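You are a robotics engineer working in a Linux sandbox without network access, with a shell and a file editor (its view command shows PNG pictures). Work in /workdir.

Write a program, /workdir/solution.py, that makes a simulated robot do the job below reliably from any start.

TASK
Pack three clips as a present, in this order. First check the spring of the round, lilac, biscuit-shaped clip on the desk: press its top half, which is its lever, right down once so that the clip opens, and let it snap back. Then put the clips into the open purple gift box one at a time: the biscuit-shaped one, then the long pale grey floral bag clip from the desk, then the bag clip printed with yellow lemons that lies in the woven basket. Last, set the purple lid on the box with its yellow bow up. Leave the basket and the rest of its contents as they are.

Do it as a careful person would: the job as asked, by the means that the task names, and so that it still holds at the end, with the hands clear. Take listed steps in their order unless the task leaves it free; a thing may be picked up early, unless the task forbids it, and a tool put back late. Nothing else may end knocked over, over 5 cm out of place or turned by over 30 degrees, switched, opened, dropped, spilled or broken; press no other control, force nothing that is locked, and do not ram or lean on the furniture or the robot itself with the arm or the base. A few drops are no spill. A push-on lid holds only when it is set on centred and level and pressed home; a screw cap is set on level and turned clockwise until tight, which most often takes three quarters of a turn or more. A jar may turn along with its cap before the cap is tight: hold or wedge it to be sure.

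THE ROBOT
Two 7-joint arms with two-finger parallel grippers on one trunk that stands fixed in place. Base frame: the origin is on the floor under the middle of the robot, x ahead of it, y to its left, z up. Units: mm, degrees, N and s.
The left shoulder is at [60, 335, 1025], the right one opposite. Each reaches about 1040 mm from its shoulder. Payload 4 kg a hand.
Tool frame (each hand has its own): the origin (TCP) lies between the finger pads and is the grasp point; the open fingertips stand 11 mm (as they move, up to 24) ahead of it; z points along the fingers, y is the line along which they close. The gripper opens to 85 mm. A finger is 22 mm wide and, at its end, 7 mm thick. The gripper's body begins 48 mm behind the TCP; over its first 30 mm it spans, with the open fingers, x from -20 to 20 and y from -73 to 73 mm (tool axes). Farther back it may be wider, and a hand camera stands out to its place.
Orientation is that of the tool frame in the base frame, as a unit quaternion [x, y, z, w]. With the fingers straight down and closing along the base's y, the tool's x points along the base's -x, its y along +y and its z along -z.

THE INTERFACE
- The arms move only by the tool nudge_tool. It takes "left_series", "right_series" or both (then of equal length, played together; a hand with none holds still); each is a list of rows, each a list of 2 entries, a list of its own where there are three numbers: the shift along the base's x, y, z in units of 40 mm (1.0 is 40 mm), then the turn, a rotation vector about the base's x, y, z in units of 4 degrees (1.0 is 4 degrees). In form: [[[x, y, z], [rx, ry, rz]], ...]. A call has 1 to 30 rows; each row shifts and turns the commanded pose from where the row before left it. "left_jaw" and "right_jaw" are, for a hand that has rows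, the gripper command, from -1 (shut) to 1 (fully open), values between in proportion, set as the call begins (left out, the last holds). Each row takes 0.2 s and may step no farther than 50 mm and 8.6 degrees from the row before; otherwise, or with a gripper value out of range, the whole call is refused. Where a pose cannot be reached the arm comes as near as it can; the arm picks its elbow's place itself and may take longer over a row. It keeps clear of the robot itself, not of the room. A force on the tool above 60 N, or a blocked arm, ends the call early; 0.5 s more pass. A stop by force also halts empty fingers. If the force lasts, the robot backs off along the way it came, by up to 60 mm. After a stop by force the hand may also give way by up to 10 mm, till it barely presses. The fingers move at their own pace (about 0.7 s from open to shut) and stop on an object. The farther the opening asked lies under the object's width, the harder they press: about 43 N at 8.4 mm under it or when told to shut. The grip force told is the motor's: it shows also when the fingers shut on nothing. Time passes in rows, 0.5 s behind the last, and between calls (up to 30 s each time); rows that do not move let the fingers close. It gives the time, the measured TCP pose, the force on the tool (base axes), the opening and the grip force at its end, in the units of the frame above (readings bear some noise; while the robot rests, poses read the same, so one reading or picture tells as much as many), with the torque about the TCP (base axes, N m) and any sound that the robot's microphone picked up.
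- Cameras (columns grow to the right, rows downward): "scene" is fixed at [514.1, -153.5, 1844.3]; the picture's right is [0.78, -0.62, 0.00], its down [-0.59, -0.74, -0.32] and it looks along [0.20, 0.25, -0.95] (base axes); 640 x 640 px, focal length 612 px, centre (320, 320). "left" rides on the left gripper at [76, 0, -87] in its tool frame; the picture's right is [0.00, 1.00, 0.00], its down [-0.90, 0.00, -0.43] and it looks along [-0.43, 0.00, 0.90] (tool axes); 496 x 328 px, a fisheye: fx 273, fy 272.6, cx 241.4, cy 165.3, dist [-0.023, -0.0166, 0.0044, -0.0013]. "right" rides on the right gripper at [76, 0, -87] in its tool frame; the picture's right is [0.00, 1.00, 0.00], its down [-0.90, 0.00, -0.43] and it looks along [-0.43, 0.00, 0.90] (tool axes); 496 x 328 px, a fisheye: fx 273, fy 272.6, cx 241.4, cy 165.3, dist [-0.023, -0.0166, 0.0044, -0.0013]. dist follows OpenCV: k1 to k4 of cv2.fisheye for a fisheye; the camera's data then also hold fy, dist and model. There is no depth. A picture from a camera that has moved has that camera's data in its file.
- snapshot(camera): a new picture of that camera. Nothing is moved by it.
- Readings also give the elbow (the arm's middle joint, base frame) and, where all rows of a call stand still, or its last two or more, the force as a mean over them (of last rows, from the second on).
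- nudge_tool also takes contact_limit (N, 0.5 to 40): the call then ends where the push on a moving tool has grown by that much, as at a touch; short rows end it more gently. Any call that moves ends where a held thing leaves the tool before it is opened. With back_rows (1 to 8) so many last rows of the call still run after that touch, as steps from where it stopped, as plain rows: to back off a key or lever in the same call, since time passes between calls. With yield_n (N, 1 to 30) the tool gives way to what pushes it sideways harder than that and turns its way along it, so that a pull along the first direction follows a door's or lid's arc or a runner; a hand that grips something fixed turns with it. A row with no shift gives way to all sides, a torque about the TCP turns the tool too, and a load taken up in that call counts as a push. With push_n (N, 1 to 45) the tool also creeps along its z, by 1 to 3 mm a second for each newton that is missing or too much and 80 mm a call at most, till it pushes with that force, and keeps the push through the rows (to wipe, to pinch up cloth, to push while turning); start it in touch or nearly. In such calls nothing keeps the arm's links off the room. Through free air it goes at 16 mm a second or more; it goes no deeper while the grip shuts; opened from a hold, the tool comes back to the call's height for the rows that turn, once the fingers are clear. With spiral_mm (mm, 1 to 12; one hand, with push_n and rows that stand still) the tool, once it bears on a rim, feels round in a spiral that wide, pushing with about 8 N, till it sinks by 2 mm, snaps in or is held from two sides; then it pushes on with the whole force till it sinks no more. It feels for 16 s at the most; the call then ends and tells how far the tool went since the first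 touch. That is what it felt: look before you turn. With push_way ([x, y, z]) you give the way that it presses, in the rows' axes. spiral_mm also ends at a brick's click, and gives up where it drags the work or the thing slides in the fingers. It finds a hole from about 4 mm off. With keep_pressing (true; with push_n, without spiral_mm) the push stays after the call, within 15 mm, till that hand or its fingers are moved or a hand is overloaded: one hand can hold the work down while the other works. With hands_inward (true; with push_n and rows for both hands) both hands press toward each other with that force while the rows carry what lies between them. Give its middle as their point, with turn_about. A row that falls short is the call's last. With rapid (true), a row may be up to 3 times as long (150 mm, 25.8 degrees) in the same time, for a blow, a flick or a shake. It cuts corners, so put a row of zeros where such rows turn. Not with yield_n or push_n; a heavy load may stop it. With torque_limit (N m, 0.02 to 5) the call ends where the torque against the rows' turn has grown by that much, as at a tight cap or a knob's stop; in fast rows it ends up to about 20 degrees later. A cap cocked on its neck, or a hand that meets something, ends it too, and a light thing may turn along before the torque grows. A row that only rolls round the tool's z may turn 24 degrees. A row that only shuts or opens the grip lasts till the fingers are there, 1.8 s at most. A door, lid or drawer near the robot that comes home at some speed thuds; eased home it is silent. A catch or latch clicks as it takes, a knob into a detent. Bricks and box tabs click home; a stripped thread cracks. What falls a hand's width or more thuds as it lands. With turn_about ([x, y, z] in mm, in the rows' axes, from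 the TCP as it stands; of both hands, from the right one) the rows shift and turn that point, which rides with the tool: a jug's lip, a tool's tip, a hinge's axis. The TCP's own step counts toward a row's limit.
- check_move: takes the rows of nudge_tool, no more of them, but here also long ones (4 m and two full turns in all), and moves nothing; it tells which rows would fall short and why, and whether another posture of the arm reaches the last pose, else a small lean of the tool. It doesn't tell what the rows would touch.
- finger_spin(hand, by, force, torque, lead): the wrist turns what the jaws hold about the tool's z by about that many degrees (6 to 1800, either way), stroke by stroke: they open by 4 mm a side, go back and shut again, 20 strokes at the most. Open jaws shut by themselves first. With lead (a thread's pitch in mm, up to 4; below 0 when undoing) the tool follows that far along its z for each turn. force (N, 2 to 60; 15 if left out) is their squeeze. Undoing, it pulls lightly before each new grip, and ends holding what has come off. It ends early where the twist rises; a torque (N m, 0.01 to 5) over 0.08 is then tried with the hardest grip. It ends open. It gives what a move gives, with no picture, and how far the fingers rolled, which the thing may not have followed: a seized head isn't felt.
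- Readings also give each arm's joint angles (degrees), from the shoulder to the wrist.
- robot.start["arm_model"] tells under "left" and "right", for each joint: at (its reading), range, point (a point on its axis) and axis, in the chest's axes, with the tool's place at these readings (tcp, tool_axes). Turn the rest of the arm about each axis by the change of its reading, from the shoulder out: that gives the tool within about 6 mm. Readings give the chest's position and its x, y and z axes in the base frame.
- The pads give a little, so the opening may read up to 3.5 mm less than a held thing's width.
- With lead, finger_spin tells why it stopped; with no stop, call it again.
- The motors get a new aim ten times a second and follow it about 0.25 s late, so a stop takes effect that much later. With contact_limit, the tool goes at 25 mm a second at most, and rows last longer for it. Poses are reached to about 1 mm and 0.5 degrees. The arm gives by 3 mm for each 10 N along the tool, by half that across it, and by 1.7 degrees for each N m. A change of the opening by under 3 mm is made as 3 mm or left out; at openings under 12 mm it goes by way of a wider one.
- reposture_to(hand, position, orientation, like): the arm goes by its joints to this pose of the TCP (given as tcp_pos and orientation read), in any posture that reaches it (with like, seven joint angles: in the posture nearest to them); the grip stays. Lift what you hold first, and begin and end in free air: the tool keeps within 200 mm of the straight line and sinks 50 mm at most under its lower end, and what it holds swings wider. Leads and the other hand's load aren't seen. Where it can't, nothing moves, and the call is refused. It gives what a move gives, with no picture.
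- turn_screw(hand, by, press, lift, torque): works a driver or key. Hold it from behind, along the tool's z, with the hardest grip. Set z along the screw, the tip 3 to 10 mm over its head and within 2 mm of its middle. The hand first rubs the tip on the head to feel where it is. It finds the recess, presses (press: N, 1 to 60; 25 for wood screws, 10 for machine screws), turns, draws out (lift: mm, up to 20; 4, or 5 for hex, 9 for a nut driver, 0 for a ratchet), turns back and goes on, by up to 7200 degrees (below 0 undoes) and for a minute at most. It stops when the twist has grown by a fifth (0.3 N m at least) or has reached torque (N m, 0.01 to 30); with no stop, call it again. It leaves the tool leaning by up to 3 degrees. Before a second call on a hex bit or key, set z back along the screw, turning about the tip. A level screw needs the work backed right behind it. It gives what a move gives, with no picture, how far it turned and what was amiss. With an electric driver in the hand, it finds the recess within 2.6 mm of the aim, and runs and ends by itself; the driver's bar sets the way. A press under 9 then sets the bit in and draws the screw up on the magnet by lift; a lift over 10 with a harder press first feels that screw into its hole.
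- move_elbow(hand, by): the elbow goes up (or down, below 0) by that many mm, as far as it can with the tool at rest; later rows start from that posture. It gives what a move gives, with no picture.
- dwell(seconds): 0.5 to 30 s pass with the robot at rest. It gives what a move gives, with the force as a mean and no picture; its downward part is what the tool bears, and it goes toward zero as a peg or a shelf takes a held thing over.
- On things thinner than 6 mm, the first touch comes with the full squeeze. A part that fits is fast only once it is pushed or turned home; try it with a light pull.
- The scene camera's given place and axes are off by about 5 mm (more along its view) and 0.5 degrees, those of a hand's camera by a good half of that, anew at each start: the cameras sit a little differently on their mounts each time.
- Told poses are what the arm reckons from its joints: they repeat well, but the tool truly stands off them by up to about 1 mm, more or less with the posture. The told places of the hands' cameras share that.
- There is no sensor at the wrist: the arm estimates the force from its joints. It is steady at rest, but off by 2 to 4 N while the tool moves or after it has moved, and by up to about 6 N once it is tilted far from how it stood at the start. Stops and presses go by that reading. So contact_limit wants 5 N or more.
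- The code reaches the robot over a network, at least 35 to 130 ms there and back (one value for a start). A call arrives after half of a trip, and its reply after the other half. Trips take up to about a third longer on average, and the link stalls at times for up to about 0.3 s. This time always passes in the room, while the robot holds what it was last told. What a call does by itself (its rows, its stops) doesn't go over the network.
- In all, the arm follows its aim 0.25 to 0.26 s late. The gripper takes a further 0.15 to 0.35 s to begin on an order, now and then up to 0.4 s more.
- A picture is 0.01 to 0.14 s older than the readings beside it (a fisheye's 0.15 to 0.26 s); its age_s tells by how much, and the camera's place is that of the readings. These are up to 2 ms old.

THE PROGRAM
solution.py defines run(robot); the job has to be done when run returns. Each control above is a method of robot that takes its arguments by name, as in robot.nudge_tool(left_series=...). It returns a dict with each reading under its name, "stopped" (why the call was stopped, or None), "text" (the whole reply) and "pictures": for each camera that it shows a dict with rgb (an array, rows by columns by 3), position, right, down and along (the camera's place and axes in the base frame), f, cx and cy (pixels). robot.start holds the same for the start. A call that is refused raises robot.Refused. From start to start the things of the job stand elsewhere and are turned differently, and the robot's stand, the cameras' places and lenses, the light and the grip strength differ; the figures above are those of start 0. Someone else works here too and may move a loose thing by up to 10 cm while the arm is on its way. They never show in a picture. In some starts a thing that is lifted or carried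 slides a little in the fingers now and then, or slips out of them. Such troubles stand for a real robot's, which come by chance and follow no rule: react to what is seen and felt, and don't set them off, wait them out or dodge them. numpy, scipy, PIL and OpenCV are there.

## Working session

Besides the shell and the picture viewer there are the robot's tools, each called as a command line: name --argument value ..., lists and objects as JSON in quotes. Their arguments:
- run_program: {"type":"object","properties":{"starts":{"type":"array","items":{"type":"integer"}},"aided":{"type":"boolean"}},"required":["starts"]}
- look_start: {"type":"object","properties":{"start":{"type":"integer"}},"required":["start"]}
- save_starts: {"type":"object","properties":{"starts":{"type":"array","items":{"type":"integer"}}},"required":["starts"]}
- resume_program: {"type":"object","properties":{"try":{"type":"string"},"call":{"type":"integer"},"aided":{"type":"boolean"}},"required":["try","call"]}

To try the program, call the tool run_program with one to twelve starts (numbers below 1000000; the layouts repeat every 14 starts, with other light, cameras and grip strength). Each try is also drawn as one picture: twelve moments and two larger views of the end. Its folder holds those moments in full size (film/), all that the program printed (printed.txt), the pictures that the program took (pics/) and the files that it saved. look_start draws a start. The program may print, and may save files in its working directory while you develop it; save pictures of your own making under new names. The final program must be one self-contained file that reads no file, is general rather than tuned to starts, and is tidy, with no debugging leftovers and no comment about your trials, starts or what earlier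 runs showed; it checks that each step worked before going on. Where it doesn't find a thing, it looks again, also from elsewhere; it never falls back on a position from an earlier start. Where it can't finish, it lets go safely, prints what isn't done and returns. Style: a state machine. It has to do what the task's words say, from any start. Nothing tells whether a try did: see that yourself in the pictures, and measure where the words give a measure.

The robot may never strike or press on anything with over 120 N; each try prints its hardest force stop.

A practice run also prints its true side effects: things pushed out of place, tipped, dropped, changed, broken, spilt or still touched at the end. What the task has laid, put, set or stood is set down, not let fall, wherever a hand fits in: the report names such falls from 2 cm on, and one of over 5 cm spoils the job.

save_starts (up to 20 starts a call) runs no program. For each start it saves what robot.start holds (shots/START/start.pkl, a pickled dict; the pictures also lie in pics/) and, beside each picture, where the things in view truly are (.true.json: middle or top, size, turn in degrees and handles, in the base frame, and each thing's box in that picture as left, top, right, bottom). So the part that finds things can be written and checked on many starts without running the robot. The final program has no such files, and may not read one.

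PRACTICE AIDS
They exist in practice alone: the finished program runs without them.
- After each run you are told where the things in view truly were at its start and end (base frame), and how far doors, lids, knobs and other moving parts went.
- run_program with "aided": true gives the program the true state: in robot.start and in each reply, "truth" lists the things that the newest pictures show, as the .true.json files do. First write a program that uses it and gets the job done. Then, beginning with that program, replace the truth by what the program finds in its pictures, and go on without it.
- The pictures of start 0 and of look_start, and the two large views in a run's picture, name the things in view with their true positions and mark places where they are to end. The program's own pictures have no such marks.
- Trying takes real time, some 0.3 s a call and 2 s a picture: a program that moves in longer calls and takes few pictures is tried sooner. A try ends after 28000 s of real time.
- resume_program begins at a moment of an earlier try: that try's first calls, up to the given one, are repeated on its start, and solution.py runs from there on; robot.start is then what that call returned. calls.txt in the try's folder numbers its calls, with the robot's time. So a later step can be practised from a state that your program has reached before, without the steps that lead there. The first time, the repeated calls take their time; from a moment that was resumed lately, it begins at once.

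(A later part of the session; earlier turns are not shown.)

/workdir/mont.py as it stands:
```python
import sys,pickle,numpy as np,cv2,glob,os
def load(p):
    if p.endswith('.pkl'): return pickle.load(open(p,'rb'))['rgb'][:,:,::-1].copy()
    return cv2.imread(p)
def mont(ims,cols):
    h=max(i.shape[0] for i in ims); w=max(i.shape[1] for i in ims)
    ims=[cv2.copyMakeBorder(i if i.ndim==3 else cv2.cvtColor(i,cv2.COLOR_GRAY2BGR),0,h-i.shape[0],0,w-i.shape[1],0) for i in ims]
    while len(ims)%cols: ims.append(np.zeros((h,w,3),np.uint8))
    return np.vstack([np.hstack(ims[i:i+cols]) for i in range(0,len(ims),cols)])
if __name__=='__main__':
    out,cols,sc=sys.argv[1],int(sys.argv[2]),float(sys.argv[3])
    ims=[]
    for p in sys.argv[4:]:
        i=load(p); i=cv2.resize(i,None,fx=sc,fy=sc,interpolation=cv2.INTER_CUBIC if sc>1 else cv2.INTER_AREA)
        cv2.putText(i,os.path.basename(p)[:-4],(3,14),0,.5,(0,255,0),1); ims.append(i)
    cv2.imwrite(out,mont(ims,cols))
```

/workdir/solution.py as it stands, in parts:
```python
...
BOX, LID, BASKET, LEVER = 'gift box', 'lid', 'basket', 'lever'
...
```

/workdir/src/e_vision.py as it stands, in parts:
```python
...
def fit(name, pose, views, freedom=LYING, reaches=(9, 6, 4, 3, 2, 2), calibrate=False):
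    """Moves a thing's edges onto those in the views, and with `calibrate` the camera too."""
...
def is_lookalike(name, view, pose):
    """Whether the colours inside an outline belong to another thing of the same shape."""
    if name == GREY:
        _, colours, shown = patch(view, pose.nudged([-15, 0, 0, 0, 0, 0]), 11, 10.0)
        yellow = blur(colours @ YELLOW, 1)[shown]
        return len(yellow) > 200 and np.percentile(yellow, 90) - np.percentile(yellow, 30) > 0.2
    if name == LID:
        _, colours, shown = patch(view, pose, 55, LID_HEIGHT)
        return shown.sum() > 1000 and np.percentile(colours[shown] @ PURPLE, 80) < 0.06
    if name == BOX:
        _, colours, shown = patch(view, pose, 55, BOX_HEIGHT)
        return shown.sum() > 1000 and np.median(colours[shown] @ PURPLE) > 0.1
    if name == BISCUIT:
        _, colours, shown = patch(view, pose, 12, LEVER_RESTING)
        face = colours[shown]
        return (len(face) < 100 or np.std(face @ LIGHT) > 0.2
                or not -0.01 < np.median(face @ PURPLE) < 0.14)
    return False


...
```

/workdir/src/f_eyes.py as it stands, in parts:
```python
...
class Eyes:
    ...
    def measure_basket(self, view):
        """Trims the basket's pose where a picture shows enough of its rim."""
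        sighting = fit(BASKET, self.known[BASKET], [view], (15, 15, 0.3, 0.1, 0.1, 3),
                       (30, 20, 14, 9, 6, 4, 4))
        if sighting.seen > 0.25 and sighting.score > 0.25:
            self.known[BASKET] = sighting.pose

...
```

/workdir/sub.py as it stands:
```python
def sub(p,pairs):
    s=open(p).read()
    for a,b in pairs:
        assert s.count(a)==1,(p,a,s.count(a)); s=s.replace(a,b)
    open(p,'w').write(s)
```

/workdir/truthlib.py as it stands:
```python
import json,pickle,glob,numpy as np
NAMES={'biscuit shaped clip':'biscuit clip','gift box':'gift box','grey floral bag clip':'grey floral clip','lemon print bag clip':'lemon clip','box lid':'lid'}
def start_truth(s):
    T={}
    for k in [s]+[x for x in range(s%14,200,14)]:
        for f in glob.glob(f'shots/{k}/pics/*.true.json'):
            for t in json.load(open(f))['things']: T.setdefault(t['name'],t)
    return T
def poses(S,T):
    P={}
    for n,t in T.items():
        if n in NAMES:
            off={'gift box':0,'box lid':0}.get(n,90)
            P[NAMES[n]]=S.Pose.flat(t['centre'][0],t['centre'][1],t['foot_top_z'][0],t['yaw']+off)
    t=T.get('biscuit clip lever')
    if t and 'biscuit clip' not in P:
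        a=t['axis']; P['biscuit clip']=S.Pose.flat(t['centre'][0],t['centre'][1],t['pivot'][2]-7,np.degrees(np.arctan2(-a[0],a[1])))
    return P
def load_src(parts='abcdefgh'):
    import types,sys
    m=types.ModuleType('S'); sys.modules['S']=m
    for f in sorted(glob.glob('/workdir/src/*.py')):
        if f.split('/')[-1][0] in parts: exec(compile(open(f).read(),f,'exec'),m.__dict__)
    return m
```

```bash
cd /workdir && cat src/g_job.py; cat dev_spy.py dev_drop.py mk.sh
```

```text
# ---------------------------------------------------------------- the job

class State(Enum):
    SURVEY = auto()
    CALIBRATE = auto()
    FIND = auto()
    PRESS = auto()
    DRAG = auto()
    PICK = auto()
    STOW = auto()
    CAP = auto()
    CHECK = auto()
    SET_DOWN = auto()
    RECOVER = auto()
    RETREAT = auto()
    END = auto()


STEPS = {LEVER: f"press the {BISCUIT}'s lever", **{clip: f'put the {clip} in the box' for clip in CLIPS},
         LID: 'set the lid on the box'}
MOST_SETBACKS, MOST_DRAGS = 14, 5       # in one step
HARDEST_PRESS = 42.0
# Offsets in the box's frame at which a lid that catches on the rim is tried.
LID_PROBES = [(0, 0), (0, 0), (0, -2.5), (0, 2.5), (2.5, 0), (-2.5, 0), (2.5, -2.5), (-2.5, 2.5),
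              (-2.5, -2.5), (2.5, 2.5)]


class Job:
    """The state machine: each state is a method that returns the next state."""

    def __init__(self, robot):
        self.robot = robot
        self.arms = Arms(robot)
        self.eyes = Eyes(robot, self.arms)
        self.known = self.eyes.known
        self.todo = list(STEPS)
        self.uncalibrated = list(reversed(HANDS))
        self.packed = {}        # the clips in the box, in the box's frame
        self.vacated = []       # places on the desk that things were taken from
        self.turned = None      # the biscuit clip's pose when its lever was last measured
        self.grasp = None       # while a thing is held
        self.left_hand_at = None    # the thing's pose when it was let go or lost
        self.failed_grasps = []
        self.setbacks = self.setbacks_holding = self.drags = self.catches = 0

    def run(self):
        state = State.SURVEY
        while state is not State.END:
            try:
                state = getattr(self, state.name.lower())()
            except (Setback, self.robot.Refused) as setback:
                print(f'Setback in {state.name}: {setback}')
                self.setbacks += getattr(setback, 'weight', 1)
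                if state is State.RETREAT:
                    break
                state = State.RECOVER if self.setbacks <= MOST_SETBACKS else State.RETREAT
        for step in self.todo:
            print(f'Not done: {STEPS[step]}')

    @property
    def thing(self):
        return BISCUIT if self.todo[0] == LEVER else self.todo[0]

    @property
    def carry_height(self):
        return LID_TRAVEL_Z if self.thing == LID else TRAVEL_Z

    def packed_poses(self):
        return {name: self.known[BOX] @ pose for name, pose in self.packed.items()}

    def step_done(self):
        print(f'Done: {STEPS[self.todo.pop(0)]}')
        self.left_hand_at, self.failed_grasps, self.setbacks, self.drags = None, [], 0, 0
        return State.FIND if self.todo else State.RETREAT

    def locate(self, name, first_hand=None):
        view = self.eyes.locate(name, first_hand)
        if not view:
            raise GraveSetback(f'the {name} is nowhere to be seen')
        return view

    def descend(self, hand, goal, slack=3.0):
        left, stop = self.arms.feel_to(hand, goal)
        if self.grasp:
            self.require_hold()
        if left > slack:
            raise Setback(f'the {hand} hand met something {left:.0f} mm early: {stop}')

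    def require_hold(self):
        if not self.arms.squeezes(self.grasp.hand):
            raise Setback(f'the {self.thing} has slipped out')

    def note_release(self):
        pose = self.arms.pose(self.grasp.hand) @ self.grasp.held
        self.left_hand_at = self.known[self.thing] = pose
        self.eyes.fallen.add(self.thing)
        self.grasp = None

    def release(self):
        hand = self.grasp.hand
        self.note_release()
        self.arms.let_go(hand)

    def survey(self):
        self.eyes.survey()
        return State.CALIBRATE

    def calibrate(self):
        self.locate(BOX, self.uncalibrated[0])
        while self.uncalibrated:
            self.eyes.calibrate(self.uncalibrated[0])
            self.uncalibrated.pop(0)
        return State.FIND

    def find(self):
        name = self.thing
        if BOX not in self.known:
            self.locate(BOX)
        view = self.eyes.locate(name)
        if not view:
            if name in CLIPS and self.left_hand_at and self.eyes.within(BOX, self.left_hand_at):
                return self.clip_is_packed(self.left_hand_at)
            raise GraveSetback(f'the {name} is nowhere to be seen')
        self.left_hand_at = None
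        if name == LID and self.lid_is_on():
            return self.step_done()
        if name == LID and not self.eyes.within(BOX, self.known[LID], LID_HALF):
            self.locate(BOX, self.arms.working)
        if name in CLIPS and self.eyes.within(BASKET, self.known[name], 80):
            self.eyes.measure_basket(view)
        if self.eyes.shapes[name] == STANDING:
            return State.DRAG
        if name == BISCUIT:
            if self.turned and self.turned.distance(self.known[BISCUIT]) < 4:
                self.known[BISCUIT] = Pose(self.known[BISCUIT].at, self.turned.axes)
            elif self.eyes.find_lever():
                self.turned = self.known[BISCUIT]
            elif self.todo[0] == LEVER:
                raise Setback("the lever's raised end does not show")
        return State.PRESS if self.todo[0] == LEVER else State.PICK

    def press(self):
        biscuit = self.known[BISCUIT]
        plan = plan_press(biscuit, self.eyes.others(BISCUIT))
        if not plan:
            return State.DRAG
        hand, tool = plan
        on_lever = biscuit.inverse() @ tool
        self.arms.call(hand)
        self.arms.travel(hand, tool.at_height(TRAVEL_Z), gap=0)
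        tool = self.eyes.confirm(BISCUIT, self.eyes.snap(hand, BISCUIT)) @ on_lever
        self.descend(hand, tool.shifted(UP * 14))
        self.arms.settle(hand, tool.shifted(UP * 14))
        before = self.eyes.snap(hand, BISCUIT)
        biscuit = self.eyes.confirm(BISCUIT, before)
        height, heard = self.push_down(hand, tool)
        after = self.eyes.snap(hand, BISCUIT)
        self.arms.shift(hand, UP * 40)
        self.arms.rise(hand)
        if abs(height) > 3:
            raise Setback(f"the fingers ended {height:+.1f} mm from the lever's lowest place")
        if not heard and lever_stayed_up(before, after, biscuit):
            self.turned = None
            raise Setback('the clip did not open')
        return self.step_done()

    def push_down(self, hand, tool):
        """Presses until the lever is on its stop; gives the height there and if it was heard."""
        rest, height, heard = self.arms.upward_force(hand), np.inf, False
        for step in [16] + [3] * 8:
            self.arms.shift(hand, -UP * step, rest=2)
            heard |= self.arms.heard_something()
            before, height = height, self.arms.pose(hand).at[2] - tool.at[2]
            on_stop = before - height < 0.7 and height < 1.5
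            if on_stop or height < -4 or self.arms.upward_force(hand) - rest > HARDEST_PRESS:
                break
        return height, heard

    def drag(self):
        """Draws a clip that cannot be pressed or taken where it is into the open."""
        name, pose = self.thing, self.known[self.thing]
        self.drags += 1
        plan = name in CLIPS and plan_drag(self.eyes.shapes[name], pose, self.eyes.others(name))
        if not plan or self.drags > MOST_DRAGS:
            raise GraveSetback(f'no hand can get at the {name}')
        self.arms.call(plan.hand)
        self.arms.travel(plan.hand, plan.tool.at_height(TRAVEL_Z), gap=0)
        self.descend(plan.hand, plan.tool.shifted(-UP * 8), slack=20)
        self.arms.drag(plan.hand, plan.shift)
        self.known[name] = pose.shifted(plan.shift)
        self.eyes.fallen.add(name)
        self.arms.rise(plan.hand)
        return State.FIND

    def pick(self):
        name, pose = self.thing, self.known[self.thing]
        grasp = plan_transfer(name, pose, self.eyes.others(name), self.known[BOX],
                              self.packed_poses(), self.failed_grasps)
        if not grasp:
            return State.DRAG
        hand, on_thing = grasp.hand, pose.inverse() @ grasp.tool
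        hover = max(TRAVEL_Z, grasp.tool.at[2] + 2 * NEAR)
        self.arms.call(hand)
        self.arms.travel(hand, grasp.tool.at_height(hover), gap=grasp.gap, height=hover)
        self.failed_grasps.append(grasp.tool)
        tool = self.eyes.confirm(name, self.eyes.snap(hand, name)) @ on_thing
        self.descend(hand, tool.shifted(UP * NEAR))
        tool = self.eyes.confirm(name, self.eyes.snap(hand, name)) @ on_thing
        self.arms.settle(hand, tool.shifted(UP * NEAR))
        self.descend(hand, tool, slack=20 if name in self.eyes.fallen else 5)
        self.arms.set_gap(hand, grasp.width - 8)
        if not self.arms.squeezes(hand) or abs(self.arms.gap(hand) - grasp.width) > 7:
            raise Setback(f'the fingers did not close on the {name}')
        self.failed_grasps.pop()
        self.grasp, self.setbacks_holding = replace(grasp, tool=tool), 0
        if pose.at[2] < DESK_Z + 2:
            self.vacated.append(pose)
        del self.known[name]
        self.arms.move(hand, tool.shifted(UP * NEAR))
        self.arms.rise(hand, self.carry_height)
        self.require_hold()
        return State.CAP if name == LID else State.STOW

    def stow(self):
        name, hand, held = self.thing, self.grasp.hand, self.grasp.held
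        placement = plan_stowing(name, hand, held, self.grasp.width, self.known[BOX],
                                 self.packed_poses())
        if not placement:
            return State.SET_DOWN
        self.arms.travel(hand, placement.tool.at_height(TRAVEL_Z + 10))
        if not self.eyes.box_has_stayed([self.eyes.snap_past(hand, name, held)]):
            self.arms.rise(hand, TRAVEL_Z + 100)
            self.eyes.box_has_stayed([self.eyes.snap_past(hand, name, held)])
            raise Setback(f'the {BOX} is not where it was')
        self.descend(hand, placement.tool, slack=25)
        if self.eyes.box_has_left(self.eyes.snap_past(hand, name, held)):
            raise Setback(f'the {BOX} is not round the hand')
        self.release()
        return State.CHECK

    def cap(self):
        hand, box = self.grasp.hand, self.known[BOX]
        placement = plan_capping(hand, self.grasp.held, box)
        if not placement:
            return State.SET_DOWN
        if not self.eyes.box_has_stayed(self.views_past_lid(placement.tool)):
            self.catches = 0
            raise Setback(f'the {BOX} is not where it was')
        over = UP * (LID_HEIGHT + 6)
        self.arms.travel(hand, placement.tool.shifted(over), height=LID_TRAVEL_Z)
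        tool = self.arms.pose(hand)
        lid = fit(LID, tool @ self.grasp.held, [self.eyes.snap(hand)], (6, 6, 4, 5, 5, 6),
                  (20, 14, 9, 6, 4, 3, 2, 2))
        if lid.score > 0.5:
            self.grasp.held = tool.inverse() @ lid.pose
        probe = LID_PROBES[self.catches % len(LID_PROBES)]
        seated = turned_like(box, lid.pose, 90).nudged([0, 0, LID_SEAT, 0, 0, 0])
        tool = seated.shifted(box.axes[:, :2] @ probe) @ self.grasp.held.inverse()
        self.arms.move(hand, tool.shifted(over))
        self.arms.settle(hand, tool.shifted(over), 0.5)
        rest = self.arms.upward_force(hand)
        left, stop = self.arms.feel_to(hand, tool.shifted(-UP * 9), 10)
        self.require_hold()
        touched = stop or self.arms.upward_force(hand) - rest > 6
        if left > 16 or not touched:
            self.catches += 1
            raise Setback('the lid caught on the rim' if touched else 'the lid met no box')
        self.release()
        return State.CHECK

    def views_past_lid(self, tool):
        """Pictures of the box from both sides, since the lid hides what lies under the hand."""
        hand, views = self.grasp.hand, []
        side = 200 * tool.axes[:, 1] * np.sign(tool.axes[:, 1] @ (self.arms.pose(hand).at - tool.at))
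        for goal in (tool.shifted(side), tool.shifted(-side)):
            goal = goal.at_height(LID_TRAVEL_Z + 25)
            if least_clearance((goal @ self.grasp.held).apply(block(LID)), self.known) > 20:
                self.arms.travel(hand, goal, height=LID_TRAVEL_Z)
                views.append(self.eyes.snap_past(hand, LID, self.grasp.held))
        return views

    def check(self):
        """Sees whether a thing that has left the hand is in its place."""
        name, guess = self.thing, self.left_hand_at
        if name == LID:
            return State.FIND
        self.known.pop(name, None)
        views = [self.locate(BOX, self.arms.working)]
        box = self.known[BOX]
        if self.eyes.within(BOX, guess) and guess.at[2] < box.at[2] + BOX_HEIGHT / 2:
            views = chain(views, self.eyes.looks_into_box())
        for view in views:
            if self.eyes.within(BOX, guess, STRAY) and shows_in_box(name, view, box):
                lying = guess.level().at_height(box.at[2] + BOX_FLOOR + 4)
                sighting = find(name, view, lying, 70, (30, 30, 4, 8, 8, 30))
                clear = sighting.clarity > 0.42 and self.eyes.within(BOX, sighting.pose)
                return self.clip_is_packed(sighting.pose if clear else guess)
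        self.known[name] = guess
        return State.FIND

    def clip_is_packed(self, pose):
        box = self.known[BOX]
        height = np.clip(pose.at[2] - box.at[2] - 4, BOX_FLOOR, BOX_FLOOR + 6 * len(self.packed))
        self.packed[self.thing] = box.inverse() @ pose.level().at_height(box.at[2] + height)
        return self.step_done()

    def lid_is_on(self):
        lid, box = self.known[LID], self.known[BOX]
        return (lid.distance(box) < 8 and abs(lid.at[2] - box.at[2] - LID_SEAT) < 8 and lid.tilt < 4
                and abs(wrap(lid.yaw - box.yaw, 90)) < 5)

    def set_down(self):
        """Lays the held thing on the desk, to be taken anew by either hand."""
        hand = self.grasp.hand
        spots = self.vacated[-1:] if self.thing == LID else self.vacated
        placement = plan_setting_down(self.thing, hand, self.grasp.held, spots, self.known)
        tool = placement.tool if placement else self.grasp.tool
        self.arms.travel(hand, tool.shifted(UP * 2 * NEAR), height=self.carry_height)
        self.arms.feel_to(hand, tool)
        self.release()
        return State.CHECK

    def recover(self):
        hand = self.arms.working
        if self.grasp and self.arms.squeezes(hand):
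            self.arms.rise(hand, self.carry_height)
            self.setbacks_holding += 1
            if self.thing == LID:
                return State.CAP
            return State.STOW if self.setbacks_holding < 4 else State.SET_DOWN
        if self.grasp:
            self.note_release()
        if self.arms.pose(hand).at[2] < TRAVEL_Z - 3 or self.arms.squeezes(hand):
            self.arms.let_go(hand)
        if self.uncalibrated:
            return State.CALIBRATE if self.known else State.SURVEY
        return State.CHECK if self.left_hand_at else State.FIND

    def retreat(self):
        if self.grasp and self.arms.squeezes(self.grasp.hand):
            self.set_down()
        elif self.todo:
            self.arms.let_go(self.arms.working)
        self.arms.park(*HANDS)
        return State.END


def run(robot):
    Job(robot).run()


import pickle as _pk, traceback as _tb
class Spy:
    def __init__(s,robot):
        s.r=robot; s.start=robot.start; s.Refused=robot.Refused; s.log=[robot.start]; s.n=0; s.f=open('replay.pkl','wb'); s.keep('start',robot.start)
    def keep(s,k,rep):
        _pk.dump((k,{a:b for a,b in rep.items()}),s.f); s.f.flush(); return rep
    def nudge_tool(s,**kw):
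        rep=s.keep('nudge_tool',s.r.nudge_tool(**kw))
        for h in HANDS:
            if h+'_series' in kw:
                extra=[x for x in rep['text'].split('\n') if not x.startswith(('left_','right_','chest','clock')) and 'joints allow' not in x]
                hd,l=split_lean(Rotation.from_quat(rep[h+'_orientation']).as_matrix())
                print(f"    {rep['clock']} {h[0]} n{len(kw[h+'_series'])} {rep[h+'_tcp_pos']} h{hd:.0f} l{np.linalg.norm(l):.0f} F{rep[h+'_contact_force']} g{rep[h+'_finger_gap']}/{rep[h+'_grasp_force']} q{np.round(rep[h+'_joint angles']).astype(int).tolist()[3:]}",'CL' if 'contact_limit' in kw else '',extra or '')
        return rep
    def reposture_to(s,**kw):
        print('    REPOSTURE'); return s.keep('reposture_to',s.r.reposture_to(**kw))
    def snapshot(s,camera):
        s.n+=1; print('    snap',s.n,camera); return s.keep('snapshot',s.r.snapshot(camera=camera))
def _p(p): return '(%.1f %.1f %.1f y%.1f t%.1f)'%(*p.at,p.yaw,p.tilt)
def _wrap():
    g=globals()
    f0=g['find']
    def find(name,view,guess,span,*a):
        s=f0(name,view,guess,span,*a); print('      find',name,_p(s.pose),'d%.1f %.2f/%.2f'%(s.pose.distance(guess),s.score,s.seen)); return s
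    g['find']=find
    f1=g['lever_of']
    def lever_of(v,b):
        d,t=f1(v,b); print('      lever',len(v),'tail %.0f tilt %.1f %.2f/%.2f'%(t,d.pose.tilt,d.score,d.seen)); return d,t
    g['lever_of']=lever_of
    f2=g['fit']
    def fit(name,pose,views,*a,**k):
        s=f2(name,pose,views,*a,**k)
        import sys
        who=sys._getframe(1).f_code.co_name
        if who in('cap','calibrate','box_has_stayed','recognise','box_has_left','measure_basket'): print('      fit',who,name,_p(s.pose),'d%.1f %.2f/%.2f'%(s.pose.distance(pose),s.score,s.seen))
        return s
    g['fit']=fit
    f3=g['plan_transfer']
    def plan_transfer(name,pose,*a):
        r=f3(name,pose,*a)
        if r:
            hd,l=split_lean(r.tool.axes); print('      grasp',r.hand,r.tool.at.round(1),'rel',round(wrap(hd-pose.yaw)),'lean',(turn_z(-hd)@l).round(),'gap',r.gap,'cost',round(r.cost,1))
        return r
    g['plan_transfer']=plan_transfer
    f4=g['plan_drag']
    def plan_drag(*a):
        r=f4(*a)
        if r:
            hd,l=split_lean(r.tool.axes); print('      drag',r.hand,r.tool.at.round(1),'h',round(hd),'lean',(turn_z(-hd)@l).round(),r.shift.round())
        return r
    g['plan_drag']=plan_drag
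    for st in State:
        n=st.name.lower()
        if hasattr(Job,n):
            def mk(m,n):
                def w(self):
                    print(n.upper(),self.todo[:1]); r=m(self)
                    if n=='survey': print({k:_p(v) for k,v in self.known.items()})
                    return r
                return w
            setattr(Job,n,mk(getattr(Job,n),n))
_wrap()
def run(robot):
    import io,sys,contextlib
    buf=io.StringIO()
    try:
        with contextlib.redirect_stdout(buf): Job(Spy(robot)).run()
    except Exception: buf.write('CRASH '+_tb.format_exc())
    open('log.txt','w').write(buf.getvalue())
    print('\n'.join(l[:150] for l in buf.getvalue().split('\n') if l.startswith(('Setback','Not done','CRASH'))), 'steps done:',buf.getvalue().count('Done:'))


_stow0=Job.stow; _dropped=set()
def _stow(self):
    name=self.thing
    if name in _dropped: return _stow0(self)
    _dropped.add(name); A=self.arms; hand=self.grasp.hand; p=A.pose(hand)
    rng=np.random.default_rng(int(abs(p.at[0])*100)); box=self.known[BOX]
    d=box.at-p.at; d[2]=0; n=np.linalg.norm(d)
    f=rng.uniform(0,max(n-150,0)); g=p.shifted(d/n*f).at_height(TRAVEL_Z+10)
    for _ in range(30):
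        t=Pose(g.at,turn(direction(rng.uniform(0,360))*rng.uniform(20,60))@g.axes)
        if in_reach(hand,t): break
    else: t=g
    A.move(hand,g,t); print('DROP',name,t.at.round(),'tilt %.0f'%(t@self.grasp.held).tilt)
    pose=t@self.grasp.held
    A.set_gap(hand,A.gap(hand)+12)
    raise Setback('dev drop')
Job.stow=_stow
#!/bin/bash
# mk.sh [pure]
if [ "$1" = pure ]; then cat src/*.py > solution.py; else cat src/*.py dev_spy.py > solution.py; fi
python -c "import ast;ast.parse(open('solution.py').read())"; wc -l solution.py
```

```bash
cd /workdir && cat > tmp/e.py <<'E'
from sub import sub
sub('src/e_vision.py',[("np.percentile(yellow, 30) > 0.2\n","np.percentile(yellow, 30) > 0.28\n")])
sub('src/f_eyes.py',[("""        sighting = fit(BASKET, self.known[BASKET], [view], (15""","""        sighting = fit(BASKET, self.known[BASKET], [view], (15""")])
E
PYTHONPATH=. python tmp/e.py; cat src/*.py dev_spy.py dev_drop.py > solution.py; python -c "import ast;ast.parse(open('solution.py').read())"; ls; ls tries 2>/dev/null | tail -5
```

```text
aid_job.py
aid_table.py
cam.py
data.py
dev_drop.py
dev_spy.py
devlib.py
e1.py
e2.py
e3.py
e4.py
findcall.py
lastbox.py
llib.py
margins.py
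mk.sh
mont.py
pics
rlib.py
rp.py
runs
shots
show_truth.py
solution.py
src
start0
sub.py
t_all.py
t_area.py
t_b2.py
t_b3.py
t_b4.py
t_b5.py
t_b6.py
t_b7.py
t_b8.py
t_basket.py
t_bk.py
t_bk2.py
t_bk3.py
t_box.py
t_bundle.py
t_c2.py
t_c3.py
t_cap.py
t_cap2.py
t_col.py
t_e1.py
t_e2.py
t_e3.py
t_e4.py
t_find.py
t_fp.py
t_g.py
t_g2.py
t_hand.py
t_held.py
t_in.py
t_l1.py
t_l2.py
t_l3.py
t_l4.py
t_mean.py
t_misc.py
t_mount.py
t_moved.py
t_nb.py
t_plan.py
t_prof.py
t_rim.py
t_scene.py
t_tail.py
tmp
truthlib.py
vlib.py
```

run_program --starts '[200,201,202,203,204,205]' --aided true

```text
start 200: the program ran to its end; ended at 247 s after 139 calls; force stops 0; side effects: none; picture: runs/018_start200/film.png
truly, at the start (base frame, mm): biscuit clip lever middle [641.0, 160.0, 770.0], turned to -0.0 degrees (shut 0.0, open 16.0); gift box middle [597.0, -5.0, 808.0], turned 138.0 degrees; grey floral bag clip middle [763.0, -39.0, 765.0], turned 111.0 degrees; lemon print bag clip middle [830.0, 283.0, 775.0], turned -69.0 degrees; box lid middle [670.0, -245.0, 786.0], turned -143.0 degrees
truly, at the end (base frame, mm): biscuit clip lever middle [613.0, -76.0, 774.0], turned to -0.0 degrees (shut 0.0, open 16.0); biscuit shaped clip middle [612.0, -77.0, 768.0], turned -71.0 degrees; gift box middle [589.0, -78.0, 809.0], turned 139.0 degrees; grey floral bag clip middle [634.0, -224.0, 794.0], turned 138.0 degrees; lemon print bag clip middle [830.0, 283.0, 775.0], turned -69.0 degrees; box lid middle [670.0, -245.0, 786.0], turned -143.0 degrees; grey floral bag clip lever middle [636.0, -222.0, 801.0], turned to -0.0 degrees (shut 0.0, open 20.0)
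truly, parts that move: biscuit clip lever turns from 0 (shut) to 16 (open) degrees: -0 at the start, -0 to 16 on the way, -0 at the end; grey floral bag clip lever turns from 0 (shut) to 20 (open) degrees: -0 at the start, -0 to -0 on the way, -0 at the end; lemon print bag clip lever turns from 0 (shut) to 20 (open) degrees: -0 at the start, -0 to -0 on the way, -0 at the end; label maker power key slides from 0 (shut) to 2 (open) mm: -0 at the start, -0 to -0 on the way, -0 at the end; label maker print key slides from 0 (shut) to 2 (open) mm: -0 at the start, -0 to -0 on the way, -0 at the end; label maker space key slides from 0 (shut) to 2 (open) mm: -0 at the start, -0 to -0 on the way, -0 at the end; correction tape supply reel turns from 0 (shut) to 360 (open) degrees: -0 at the start, -0 to -0 on the way, -0 at the end; correction tape takeup reel turns from 0 (shut) to 360 (open) degrees: -0 at the start, -0 to -0 on the way, -0 at the end
Setback in CALIBRATE: the gift box has been moved
Setback in STOW: dev drop
Setback in STOW: dev drop
Setback in DRAG: no hand can get at the grey floral clip
Setback in DRAG: no hand can get at the grey floral clip
Setback in DRAG: no hand can get at the grey floral clip
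Not done: put the grey floral clip in the box
Not done: put the lemon clip in the box
Not done: set the lid on the box steps done: 2

start 201: the program ran to its end; ended at 481 s after 253 calls; force stops 0; side effects: none; picture: runs/018_start201/film.png
truly, at the start (base frame, mm): biscuit clip lever middle [683.0, 171.0, 770.0], turned to -0.0 degrees (shut 0.0, open 16.0); biscuit shaped clip middle [682.0, 172.0, 764.0], turned -137.0 degrees; gift box middle [602.0, -22.0, 808.0], turned -84.0 degrees; lemon print bag clip middle [830.0, 283.0, 775.0], turned -69.0 degrees; box lid middle [770.0, -263.0, 786.0], turned 170.0 degrees
truly, at the end (base frame, mm): gift box middle [602.0, -22.0, 808.0], turned -84.0 degrees; box lid middle [602.0, -22.0, 857.0], turned -175.0 degrees
truly, parts that move: biscuit clip lever turns from 0 (shut) to 16 (open) degrees: -0 at the start, -0 to 16 on the way, -0 at the end; grey floral bag clip lever turns from 0 (shut) to 20 (open) degrees: -0 at the start, -0 to -0 on the way, -0 at the end; lemon print bag clip lever turns from 0 (shut) to 20 (open) degrees: -0 at the start, -0 to -0 on the way, -0 at the end; label maker power key slides from 0 (shut) to 2 (open) mm: -0 at the start, -0 to -0 on the way, -0 at the end; correction tape supply reel turns from 0 (shut) to 360 (open) degrees: -0 at the start, -0 to -0 on the way, 0 at the end; label maker space key slides from 0 (shut) to 2 (open) mm: -0 at the start, -0 to -0 on the way, -0 at the end; label maker print key slides from 0 (shut) to 2 (open) mm: -0 at the start, -0 to -0 on the way, -0 at the end; correction tape takeup reel turns from 0 (shut) to 360 (open) degrees: -0 at the start, -0 to -0 on the way, 0 at the end
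Setback in STOW: dev drop
Setback in STOW: dev drop
Setback in STOW: dev drop steps done: 5

start 202: the program ran to its end; ended at 359 s after 197 calls; force stops 0; side effects: none; picture: runs/018_start202/film.png
truly, at the start (base frame, mm): biscuit clip lever middle [665.0, 96.0, 770.0], turned to -0.0 degrees (shut 0.0, open 16.0); biscuit shaped clip middle [664.0, 96.0, 764.0], turned -51.0 degrees; gift box middle [707.0, -166.0, 808.0], turned -107.0 degrees; lemon print bag clip middle [880.0, 283.0, 775.0], turned -69.0 degrees; box lid middle [699.0, -495.0, 786.0], turned 135.0 degrees
truly, at the end (base frame, mm): biscuit clip lever middle [696.0, -143.0, 774.0], turned to -0.0 degrees (shut 0.0, open 16.0); gift box middle [707.0, -166.0, 808.0], turned -107.0 degrees; grey floral bag clip middle [722.0, -197.0, 769.0], turned -152.0 degrees; box lid middle [708.0, -167.0, 857.0], turned 163.0 degrees
truly, parts that move: biscuit clip lever turns from 0 (shut) to 16 (open) degrees: -0 at the start, -0 to 16 on the way, -0 at the end; grey floral bag clip lever turns from 0 (shut) to 20 (open) degrees: -0 at the start, -0 to -0 on the way, -0 at the end; label maker power key slides from 0 (shut) to 2 (open) mm: -0 at the start, -0 to -0 on the way, -0 at the end; label maker print key slides from 0 (shut) to 2 (open) mm: -0 at the start, -0 to -0 on the way, -0 at the end; label maker space key slides from 0 (shut) to 2 (open) mm: -0 at the start, -0 to -0 on the way, -0 at the end; label maker delete key slides from 0 (shut) to 2 (open) mm: -0 at the start, -0 to -0 on the way, -0 at the end; top right drawer cabinet drawer slides from 0 (shut) to 315 (open) mm: 0 at the start, 0 to 0 on the way, 0 at the end; label maker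 letter Z key slides from 0 (shut) to 2 (open) mm: -0 at the start, -0 to -0 on the way, -0 at the end
Setback in STOW: dev drop
Setback in PICK: the fingers did not close on the grey floral clip
Setback in STOW: dev drop
Setback in STOW: dev drop steps done: 5

start 203: the program ran to its end; ended at 353 s after 184 calls; force stops 0; side effects: none; picture: runs/018_start203/film.png
truly, at the start (base frame, mm): biscuit clip lever middle [487.0, 140.0, 770.0], turned to -0.0 degrees (shut 0.0, open 16.0); biscuit shaped clip middle [487.0, 139.0, 764.0], turned 13.0 degrees; gift box middle [534.0, -63.0, 808.0], turned 80.0 degrees; grey floral bag clip middle [684.0, -137.0, 765.0], turned -103.0 degrees; lemon print bag clip middle [780.0, 333.0, 775.0], turned -69.0 degrees; box lid middle [500.0, -260.0, 786.0], turned 117.0 degrees
truly, at the end (base frame, mm): biscuit clip lever middle [524.0, -45.0, 774.0], turned to -0.0 degrees (shut 0.0, open 16.0); gift box middle [534.0, -63.0, 808.0], turned 80.0 degrees; grey floral bag clip middle [569.0, -79.0, 772.0], turned -168.0 degrees; lemon print bag clip middle [519.0, -83.0, 779.0], turned -60.0 degrees; box lid middle [535.0, -62.0, 857.0], turned -10.0 degrees; lemon print bag clip lever middle [515.0, -85.0, 785.0], turned to -0.0 degrees (shut 0.0, open 20.0); floral pocket mirror middle [741.0, 455.0, 765.0], turned -130.0 degrees
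truly, parts that move: biscuit clip lever turns from 0 (shut) to 16 (open) degrees: -0 at the start, -0 to 16 on the way, -0 at the end; grey floral bag clip lever turns from 0 (shut) to 20 (open) degrees: -0 at the start, -0 to 8 on the way, -0 at the end; top right drawer cabinet drawer slides from 0 (shut) to 315 (open) mm: 0 at the start, 0 to 0 on the way, 0 at the end; label maker power key slides from 0 (shut) to 2 (open) mm: -0 at the start, -0 to -0 on the way, -0 at the end; label maker print key slides from 0 (shut) to 2 (open) mm: -0 at the start, -0 to -0 on the way, -0 at the end; label maker space key slides from 0 (shut) to 2 (open) mm: -0 at the start, -0 to -0 on the way, -0 at the end; label maker delete key slides from 0 (shut) to 2 (open) mm: -0 at the start, -0 to -0 on the way, -0 at the end; lemon print bag clip lever turns from 0 (shut) to 20 (open) degrees: -0 at the start, -0 to 0.8 on the way, -0 at the end
Setback in STOW: dev drop
Setback in STOW: dev drop
Setback in STOW: dev drop steps done: 5

start 204: the program ran to its end; ended at 644 s after 325 calls; force stops 0; side effects: none; picture: runs/018_start204/film.png
truly, at the start (base frame, mm): biscuit clip lever middle [557.0, 115.0, 770.0], turned to -0.0 degrees (shut 0.0, open 16.0); gift box middle [541.0, -23.0, 808.0], turned 166.0 degrees; grey floral bag clip middle [804.0, -186.0, 765.0], turned -142.0 degrees; lemon print bag clip middle [830.0, 283.0, 775.0], turned -69.0 degrees; box lid middle [731.0, -527.0, 786.0], turned 102.0 degrees
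truly, at the end (base frame, mm): biscuit shaped clip middle [591.0, -116.0, 773.0], turned 31.0 degrees; gift box middle [581.0, -96.0, 808.0], turned 166.0 degrees; lemon print bag clip middle [830.0, 283.0, 775.0], turned -69.0 degrees; box lid middle [731.0, -527.0, 786.0], turned 102.0 degrees
truly, parts that move: biscuit clip lever turns from 0 (shut) to 16 (open) degrees: -0 at the start, -0 to 16 on the way, -0 at the end; grey floral bag clip lever turns from 0 (shut) to 20 (open) degrees: -0 at the start, -0 to -0 on the way, -0 at the end; top right drawer cabinet drawer slides from 0 (shut) to 315 (open) mm: 0 at the start, 0 to 0 on the way, 0 at the end; label maker power key slides from 0 (shut) to 2 (open) mm: -0 at the start, -0 to -0 on the way, -0 at the end; label maker print key slides from 0 (shut) to 2 (open) mm: -0 at the start, -0 to -0 on the way, -0 at the end; label maker space key slides from 0 (shut) to 2 (open) mm: -0 at the start, -0 to -0 on the way, -0 at the end; lemon print bag clip lever turns from 0 (shut) to 20 (open) degrees: -0 at the start, -0 to -0 on the way, -0 at the end; correction tape supply reel turns from 0 (shut) to 360 (open) degrees: -0 at the start, -0 to -0 on the way, -0 at the end
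Setback in CALIBRATE: the gift box has been moved
Setback in STOW: dev drop
Setback in STOW: dev drop
Setback in PICK: what the right hand held has slipped out
Setback in FIND: the grey floral clip is nowhere to be seen
Setback in FIND: the grey floral clip is nowhere to be seen
Setback in FIND: the grey floral clip is nowhere to be seen
Not done: put the grey floral clip in the box
Not done: put the lemon clip in the box
Not done: set the lid on the box steps done: 2

start 205: the program ran to its end; ended at 367 s after 194 calls; force stops 0; side effects: none; picture: runs/018_start205/film.png
truly, at the start (base frame, mm): biscuit clip lever middle [569.0, 25.0, 770.0], turned to -0.0 degrees (shut 0.0, open 16.0); biscuit shaped clip middle [569.0, 26.0, 764.0], turned 139.0 degrees; gift box middle [546.0, -128.0, 808.0], turned -16.0 degrees; grey floral bag clip middle [830.0, -219.0, 765.0], turned 71.0 degrees; lemon print bag clip middle [830.0, 233.0, 775.0], turned -69.0 degrees; box lid middle [731.0, -503.0, 786.0], turned -142.0 degrees
truly, at the end (base frame, mm): gift box middle [545.0, -128.0, 808.0], turned -16.0 degrees; box lid middle [545.0, -128.0, 857.0], turned 163.0 degrees; lemon print bag clip lever middle [555.0, -114.0, 788.0], turned to -0.0 degrees (shut 0.0, open 20.0)
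truly, parts that move: biscuit clip lever turns from 0 (shut) to 16 (open) degrees: -0 at the start, -0 to 16 on the way, -0 at the end; grey floral bag clip lever turns from 0 (shut) to 20 (open) degrees: -0 at the start, -0 to -0 on the way, -0 at the end; lemon print bag clip lever turns from 0 (shut) to 20 (open) degrees: -0 at the start, -0 to -0 on the way, -0 at the end; correction tape supply reel turns from 0 (shut) to 360 (open) degrees: -0 at the start, -0 to -0 on the way, -0 at the end; label maker power key slides from 0 (shut) to 2 (open) mm: -0 at the start, -0 to -0 on the way, -0 at the end; label maker print key slides from 0 (shut) to 2 (open) mm: -0 at the start, -0 to -0 on the way, -0 at the end; label maker space key slides from 0 (shut) to 2 (open) mm: -0 at the start, -0 to -0 on the way, -0 at the end; label maker delete key slides from 0 (shut) to 2 (open) mm: -0 at the start, -0 to -0 on the way, -0 at the end
Setback in STOW: dev drop
Setback in STOW: dev drop
Setback in STOW: dev drop
Setback in PICK: the lid has been moved steps done: 5
```

```bash
cd /workdir; grep -v "^    [0-9]" runs/018_start200/log.txt | tail -50 | cut -c1-170
```

```text
    snap 40 left
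      find grey floral clip (904.1 305.5 769.0 y1.4 t0.0) d123.6 0.57/1.00
      find bag clip on its side (912.6 178.1 769.0 y-179.0 t0.0) d4.4 0.66/1.00
    snap 41 left
      find grey floral clip (903.8 307.2 769.1 y8.2 t0.0) d1.7 0.46/1.00
      find bag clip on its side (895.3 252.1 769.0 y4.3 t0.0) d54.1 0.66/1.00
    snap 42 left
      find grey floral clip (847.0 125.4 760.0 y-48.0 t0.0) d133.9 0.46/1.00
      find bag clip on its side (868.2 102.1 760.0 y167.1 t0.0) d122.8 0.52/1.00
    snap 43 left
      find grey floral clip (818.1 146.2 760.0 y-29.5 t0.0) d118.5 0.47/0.99
      find bag clip on its side (815.5 133.1 760.0 y137.3 t0.0) d105.9 0.58/0.99
    snap 44 left
      find grey floral clip (662.3 5.1 760.0 y3.4 t0.0) d0.8 0.14/1.00
      find bag clip on its side (712.2 82.6 760.0 y97.0 t0.0) d92.8 0.31/1.00
    snap 45 right
      find grey floral clip (674.1 -152.8 790.0 y3.6 t0.0) d3.2 0.17/1.00
      find bag clip on its side (638.8 -230.3 790.0 y-129.5 t0.0) d86.5 0.90/1.00
    snap 46 right
      find grey floral clip (637.9 -218.5 790.0 y61.2 t0.0) d11.9 0.33/1.00
      find bag clip on its side (638.3 -230.0 790.0 y-129.7 t0.0) d0.7 0.78/1.00
DRAG ['grey floral clip']
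      drag right [ 644.7 -222.3  843.1] h 0 lean [0. 0. 0.] [-18.  18.   0.]
FIND ['grey floral clip']
    snap 47 right
      find grey floral clip (633.4 -222.4 789.9 y-132.8 t0.0) d16.3 0.64/1.00
      find bag clip on its side (608.3 -253.7 790.0 y-46.1 t0.0) d43.2 0.46/1.00
PICK ['grey floral clip']
DRAG ['grey floral clip']
Setback in DRAG: no hand can get at the grey floral clip
RECOVER ['grey floral clip']
FIND ['grey floral clip']
    snap 48 right
      find grey floral clip (634.0 -224.0 790.1 y-132.0 t0.0) d1.7 0.72/1.00
      find bag clip on its side (607.9 -252.7 790.0 y120.4 t0.0) d39.6 0.43/1.00
PICK ['grey floral clip']
DRAG ['grey floral clip']
Setback in DRAG: no hand can get at the grey floral clip
RECOVER ['grey floral clip']
FIND ['grey floral clip']
    snap 49 right
      find grey floral clip (633.6 -224.4 790.0 y-132.5 t0.0) d0.6 0.72/1.00
      find bag clip on its side (608.3 -254.4 790.0 y120.5 t0.0) d39.8 0.43/1.00
PICK ['grey floral clip']
DRAG ['grey floral clip']
Setback in DRAG: no hand can get at the grey floral clip
RETREAT ['grey floral clip']
Not done: put the grey floral clip in the box
Not done: put the lemon clip in the box
Not done: set the lid on the box
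```

```bash
cd /workdir && grep -n "DROP grey" -A75 runs/018_start204/log.txt | cut -c1-190
```

```text
169:DROP grey floral clip [ 760. -158.  925.] tilt 58
170-    191.0 l n6 [760.2, -158.3, 925.7] h-73 l59 F[-0.3, 1.3, 1.7] g41.6/0.1 q[48, 2, 36, 13]  ['heard: thud']
171-Setback in STOW: dev drop
172-RECOVER ['grey floral clip']
173-CHECK ['grey floral clip']
174-    193.4 l n9 [567.9, -47.1, 936.8] h-75 l15 F[-0.5, -0.9, -0.2] g85.3/0.1 q[69, -22, 61, 55]  
175-    snap 35 left
176-      find gift box (581.6 -95.8 760.1 y76.1 t0.0) d0.7 0.81/0.98
177-FIND ['grey floral clip']
178-    196.9 l n13 [399.1, 419.3, 1029.3] h0 l0 F[1.1, 0.4, 0.2] g85.3/0.1 q[103, -6, 71, 22]  
179-    199.9 r n12 [738.5, -157.1, 896.7] h-0 l15 F[-1.5, -2.8, -1.0] g85.3/0.1 q[58, 6, 58, -19]  
180-    snap 36 right
181-      find grey floral clip (882.1 -40.6 760.0 y22.3 t0.0) d148.5 0.94/0.85
182-      find bag clip on its side (871.6 -45.1 760.0 y-141.4 t0.0) d138.6 0.48/1.00
183-    203.4 r n7 [859.5, -40.2, 912.1] h-0 l30 F[-1.9, -0.9, 0.6] g85.3/0.1 q[20, 9, 64, -26]  
184-    snap 37 right
185-      find grey floral clip (883.0 -38.7 760.1 y22.1 t0.0) d2.1 0.90/1.00
186-      find bag clip on its side (980.6 74.7 760.0 y-164.6 t0.0) d151.6 0.68/1.00
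187-PICK ['grey floral clip']
188-      grasp right [866.  -45.6 788.1] rel 0 lean [  0. -25.   0.] gap 38.0 cost 4.5
189-    208.8 r n5 [866.0, -46.6, 914.3] h22 l28 F[-1.8, -0.1, 1.7] g38.5/0.1 q[19, 4, 64, 3]  
190-    snap 38 right
191-      find grey floral clip (882.3 -37.7 760.0 y22.1 t0.0) d1.2 0.88/1.00
192-    214.0 r n4 [865.2, -44.3, 817.9] h22 l25 F[-1.0, 0.3, 0.3] g38.5/0.0 q[18, 4, 60, 2] CL 
193-    snap 39 right
194-      find grey floral clip (882.9 -38.3 760.2 y21.8 t0.0) d0.9 0.78/1.00
195-    215.5 r n2 [865.3, -45.2, 818.5] h22 l25 F[-0.9, 0.8, 0.5] g38.5/0.0 q[18, 4, 60, 2]  
196-    217.5 r n2 [866.3, -44.8, 788.7] h22 l25 F[-1.8, -0.9, -0.8] g38.5/0.1 q[17, 4, 59, 2] CL 
197-    219.6 r n6 [866.2, -44.8, 788.6] h22 l25 F[-1.8, -0.8, -0.7] g30.4/25.3 q[17, 4, 59, 2]  
198-    220.9 r n2 [865.8, -45.3, 818.1] h22 l25 F[-0.8, -0.6, 0.9] g30.4/24.5 q[17, 4, 61, 2]  
199-    222.4 r n4 [866.3, -45.1, 916.8] h22 l28 F[-2.5, -1.2, 0.2] g20.3/0.0 q[17, 4, 65, 2]  ['stopped in row 4 (right hand): the held thing left the tool; the commanded pose is now the me
200-Setback in PICK: what the right hand held has slipped out
201-RECOVER ['grey floral clip']
202-CHECK ['grey floral clip']
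203-    225.0 r n9 [531.8, -109.6, 936.6] h15 l15 F[-1.5, -2.4, -1.3] g85.3/0.0 q[98, 6, 42, -16]  
204-    snap 40 right
205-      find gift box (581.5 -96.0 759.9 y76.1 t0.0) d0.3 0.88/1.00
206-FIND ['grey floral clip']
207-    227.9 r n10 [863.6, -43.3, 911.7] h15 l30 F[-4.0, -0.1, -0.3] g85.3/0.0 q[25, 5, 59, -7]  
208-    snap 41 right
209-      find grey floral clip (919.1 -16.6 760.1 y5.6 t0.0) d40.2 0.89/1.00
210-      find bag clip on its side (980.6 74.5 760.0 y-164.9 t0.0) d147.5 0.69/1.00
211-    233.5 r n16 [399.4, -418.8, 1029.8] h-0 l1 F[-0.5, 0.8, 0.1] g85.3/0.0 q[102, -1, 71, 16]  
212-    snap 42 scene
213-    239.5 l n12 [773.6, 283.2, 905.2] h-0 l15 F[0.3, 1.6, 0.8] g85.3/0.0 q[54, -30, 64, 11]  
214-    snap 43 left
215-      find grey floral clip (863.6 296.2 769.0 y-156.9 t0.0) d40.8 0.53/1.00
216-      find bag clip on its side (885.7 249.9 769.0 y2.4 t0.0) d69.2 0.65/1.00
217-    242.6 l n5 [833.7, 250.1, 906.6] h-0 l15 F[-1.0, 0.0, 1.2] g85.3/0.1 q[23, -30, 79, 0]  
218-    snap 44 left
219-      find grey floral clip (830.1 282.9 769.1 y19.6 t0.0) d64.6 0.76/1.00
220-      find bag clip on its side (900.4 185.9 769.0 y-178.9 t0.0) d65.7 0.60/1.00
221-    245.8 l n5 [779.1, 282.7, 905.1] h0 l15 F[-1.5, 0.7, 0.7] g85.3/0.0 q[52, -29, 64, 10]  
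222-    snap 45 left
223-      find grey floral clip (864.0 296.7 769.0 y-157.7 t0.0) d36.6 0.52/1.00
224-      find bag clip on its side (886.4 250.7 769.0 y2.3 t0.0) d64.8 0.65/1.00
225-    248.7 l n4 [806.0, 296.1, 905.7] h-0 l15 F[-1.0, 1.0, 0.5] g85.3/0.0 q[41, -29, 70, 9]  
226-    snap 46 left
227-      find grey floral clip (864.5 295.7 769.0 y-157.5 t0.0) d7.0 0.53/1.00
228-      find bag clip on its side (891.2 250.9 769.0 y3.1 t0.0) d56.6 0.64/1.00
229-    252.7 l n10 [797.7, 15.3, 890.5] h-0 l23 F[-0.2, 1.0, -0.8] g85.3/0.1 q[31, -26, 67, -19]  
230-    snap 47 left
231-      find grey floral clip (917.7 -15.6 760.1 y5.3 t0.0) d88.2 0.90/1.00
232-      find bag clip on its side (817.5 138.6 760.0 y137.4 t0.0) d124.5 0.57/1.00
233-    255.8 l n5 [749.1, 0.4, 896.2] h-0 l15 F[0.4, 2.1, 0.6] g85.3/0.1 q[29, -29, 77, -19]  
234-    snap 48 left
235-      find grey floral clip (847.7 126.6 760.0 y-49.3 t0.0) d135.3 0.45/1.00
236-      find bag clip on its side (869.7 102.2 760.0 y167.5 t0.0) d123.7 0.52/0.96
237-    259.3 l n7 [636.6, -122.5, 897.1] h-0 l15 F[-1.7, 0.3, 1.2] g85.3/0.1 q[41, -25, 72, -31]  
238-    snap 49 left
239-      find grey floral clip (658.9 -171.4 760.0 y-137.6 t0.0) d57.0 0.21/0.94
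240-      find bag clip on its side (683.5 -133.5 760.0 y-95.9 t0.0) d12.0 0.26/1.00
241-    264.6 l n16 [400.2, 419.3, 1029.5] h-0 l0 F[-0.5, 0.9, -0.7] g85.3/0.1 q[103, -7, 72, 24]  
242-    REPOSTURE
243-    270.7 r n12 [748.7, -239.6, 896.2] h-0 l15 F[-1.0, -0.5, 0.1] g85.3/0.0 q[60, 2, 56, -10]  
244-    snap 50 right
```

```bash
cd /workdir && cat rp.py; cat rlib.py | head -60; ls runs | tail -14
```

```text
import pickle,sys,cv2,numpy as np,re,glob
from mont import mont
def load(run):
    out=[]
    with open(f'/workdir/runs/{run}/replay.pkl','rb') as f:
        while True:
            try: out.append(pickle.load(f))
            except EOFError: return out
def snaps(run): return [None]+[list(r['pictures'].values())[0] for k,r in load(run) if k=='snapshot']
def img(p,label,sc=1,gain=False):
    i=p['rgb'][:,:,::-1].astype(float)
    if gain: i=255*np.clip(i/max(np.percentile(i,99.5),1),0,1)**0.8
    i=cv2.resize(i.astype(np.uint8),None,fx=sc,fy=sc,interpolation=cv2.INTER_CUBIC); cv2.putText(i,label,(3,14),0,.5,(0,255,0)); return i
if __name__=='__main__':
    ims=[]
    for a in sys.argv[3:]:
        run,ns=a.split(':'); run=glob.glob(f'/workdir/runs/*_start{run}')[-1].split('/')[-1]; P=snaps(run)
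        for n in ns.split(','): ims.append(img(P[int(n)],run[9:]+':'+n,float(sys.argv[2])))
    cv2.imwrite('tmp/rp.png',mont(ims,int(sys.argv[1])))
import pickle,glob,json,numpy as np,cv2
from truthlib import load_src,NAMES
from mont import mont
import rp
S=load_src('abcde'); np.set_printoptions(precision=2,suppress=True,linewidth=200)
def truth(s):
    T={}
    for f in glob.glob(f'shots/{s}/pics/*.true.json'):
        for t in json.load(open(f))['things']: T.setdefault(t['name'],t)
    P={}
    for n,t in T.items():
        if n in NAMES: P[NAMES[n]]=S.Pose.flat(t['centre'][0],t['centre'][1],t['foot_top_z'][0],t['yaw']+{'gift box':0,'box lid':0}.get(n,90))
    t=T.get('biscuit clip lever')
    if t:
        a=t['axis']; P[S.BISCUIT]=S.Pose.flat(t['pivot'][0],t['pivot'][1],t['pivot'][2]-7,np.degrees(np.arctan2(-a[0],a[1])))
    return P
def mkview(rep,cam,M):
    p=rep['pictures'][cam]; v=S.View(p,M[cam]); v.p=p; v.cam=cam
    if cam!='scene':
        v.tool=S.Pose(np.array(rep[cam+'_tcp_pos'],float),S.Rotation.from_quat(rep[cam+'_orientation']).as_matrix())
        v.hide_fingers(v.tool,rep[cam+'_finger_gap'])
    return v
def mounts(): return {k:S.Mount() for k in('left','right','scene')}
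def replay_views(s,M,upto=999):
    run=sorted(glob.glob(f'/workdir/runs/*_start{s}'))[-1].split('/')[-1]; out=[None]; last=None
    for k,r in rp.load(run):
        if k=='snapshot':
            cam=list(r['pictures'])[0]; v=mkview({**last,**r},cam,M); v.id=f'{s}:{len(out)}'; out.append(v)
            if len(out)>upto: break
        else: last=r
    return out
def shot_views(s,M):
    r=pickle.load(open(f'shots/{s}/start.pkl','rb')); out={}
    for c in r['pictures']: out[c]=mkview(r,c,M); out[c].id=f'{s}:{c}'
    return out
def shots(): return sorted(int(d.split('/')[-1]) for d in glob.glob('shots/*'))
def err(name,a,b): return np.r_[(a.at-b.at)[:2],S.wrap(a.yaw-b.yaw,S.SYMMETRY.get(name,360))]
def draw(v,items,sc=2,crop=None):
    i=v.p['rgb'][:,:,::-1].astype(float); x0=y0=0
    if crop is not None:
        c,h=crop; x0,y0=np.round(v.project(c)).astype(int)-h
        i=cv2.warpAffine(i,np.array([[1,0,-x0],[0,1,-y0]],float),(2*h,2*h))
    i=np.clip(i*min(5,255/max(np.percentile(i,99),1)),0,255).astype(np.uint8)
    i=cv2.resize(i,None,fx=sc,fy=sc,interpolation=cv2.INTER_CUBIC)
    for name,pose,col in items:
        for e in S.EDGES[name]:
            for u in (v.project(pose.apply(e.points))-[x0,y0]+.5)*sc-.5: cv2.circle(i,tuple(np.round(u*8).astype(int).tolist()),8,col,-1,cv2.LINE_AA,3)
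    cv2.putText(i,v.id,(2,12),0,.4,(0,255,0)); return i
015_start135
016_start200
016_start201
016_start202
016_start203
016_start204
016_start205
017_start205
018_start200
018_start201
018_start202
018_start203
018_start204
018_start205
```

```bash
cd /workdir && sed -i "s/run=glob.glob(f'\/workdir\/runs\/\*_start{run}')\[-1\]/run=sorted(glob.glob(f'\/workdir\/runs\/*_start{run}'))[-1]/" rp.py && python rp.py 2 1.3 204:41,43 200:46,48
```

```text
(no output)
```

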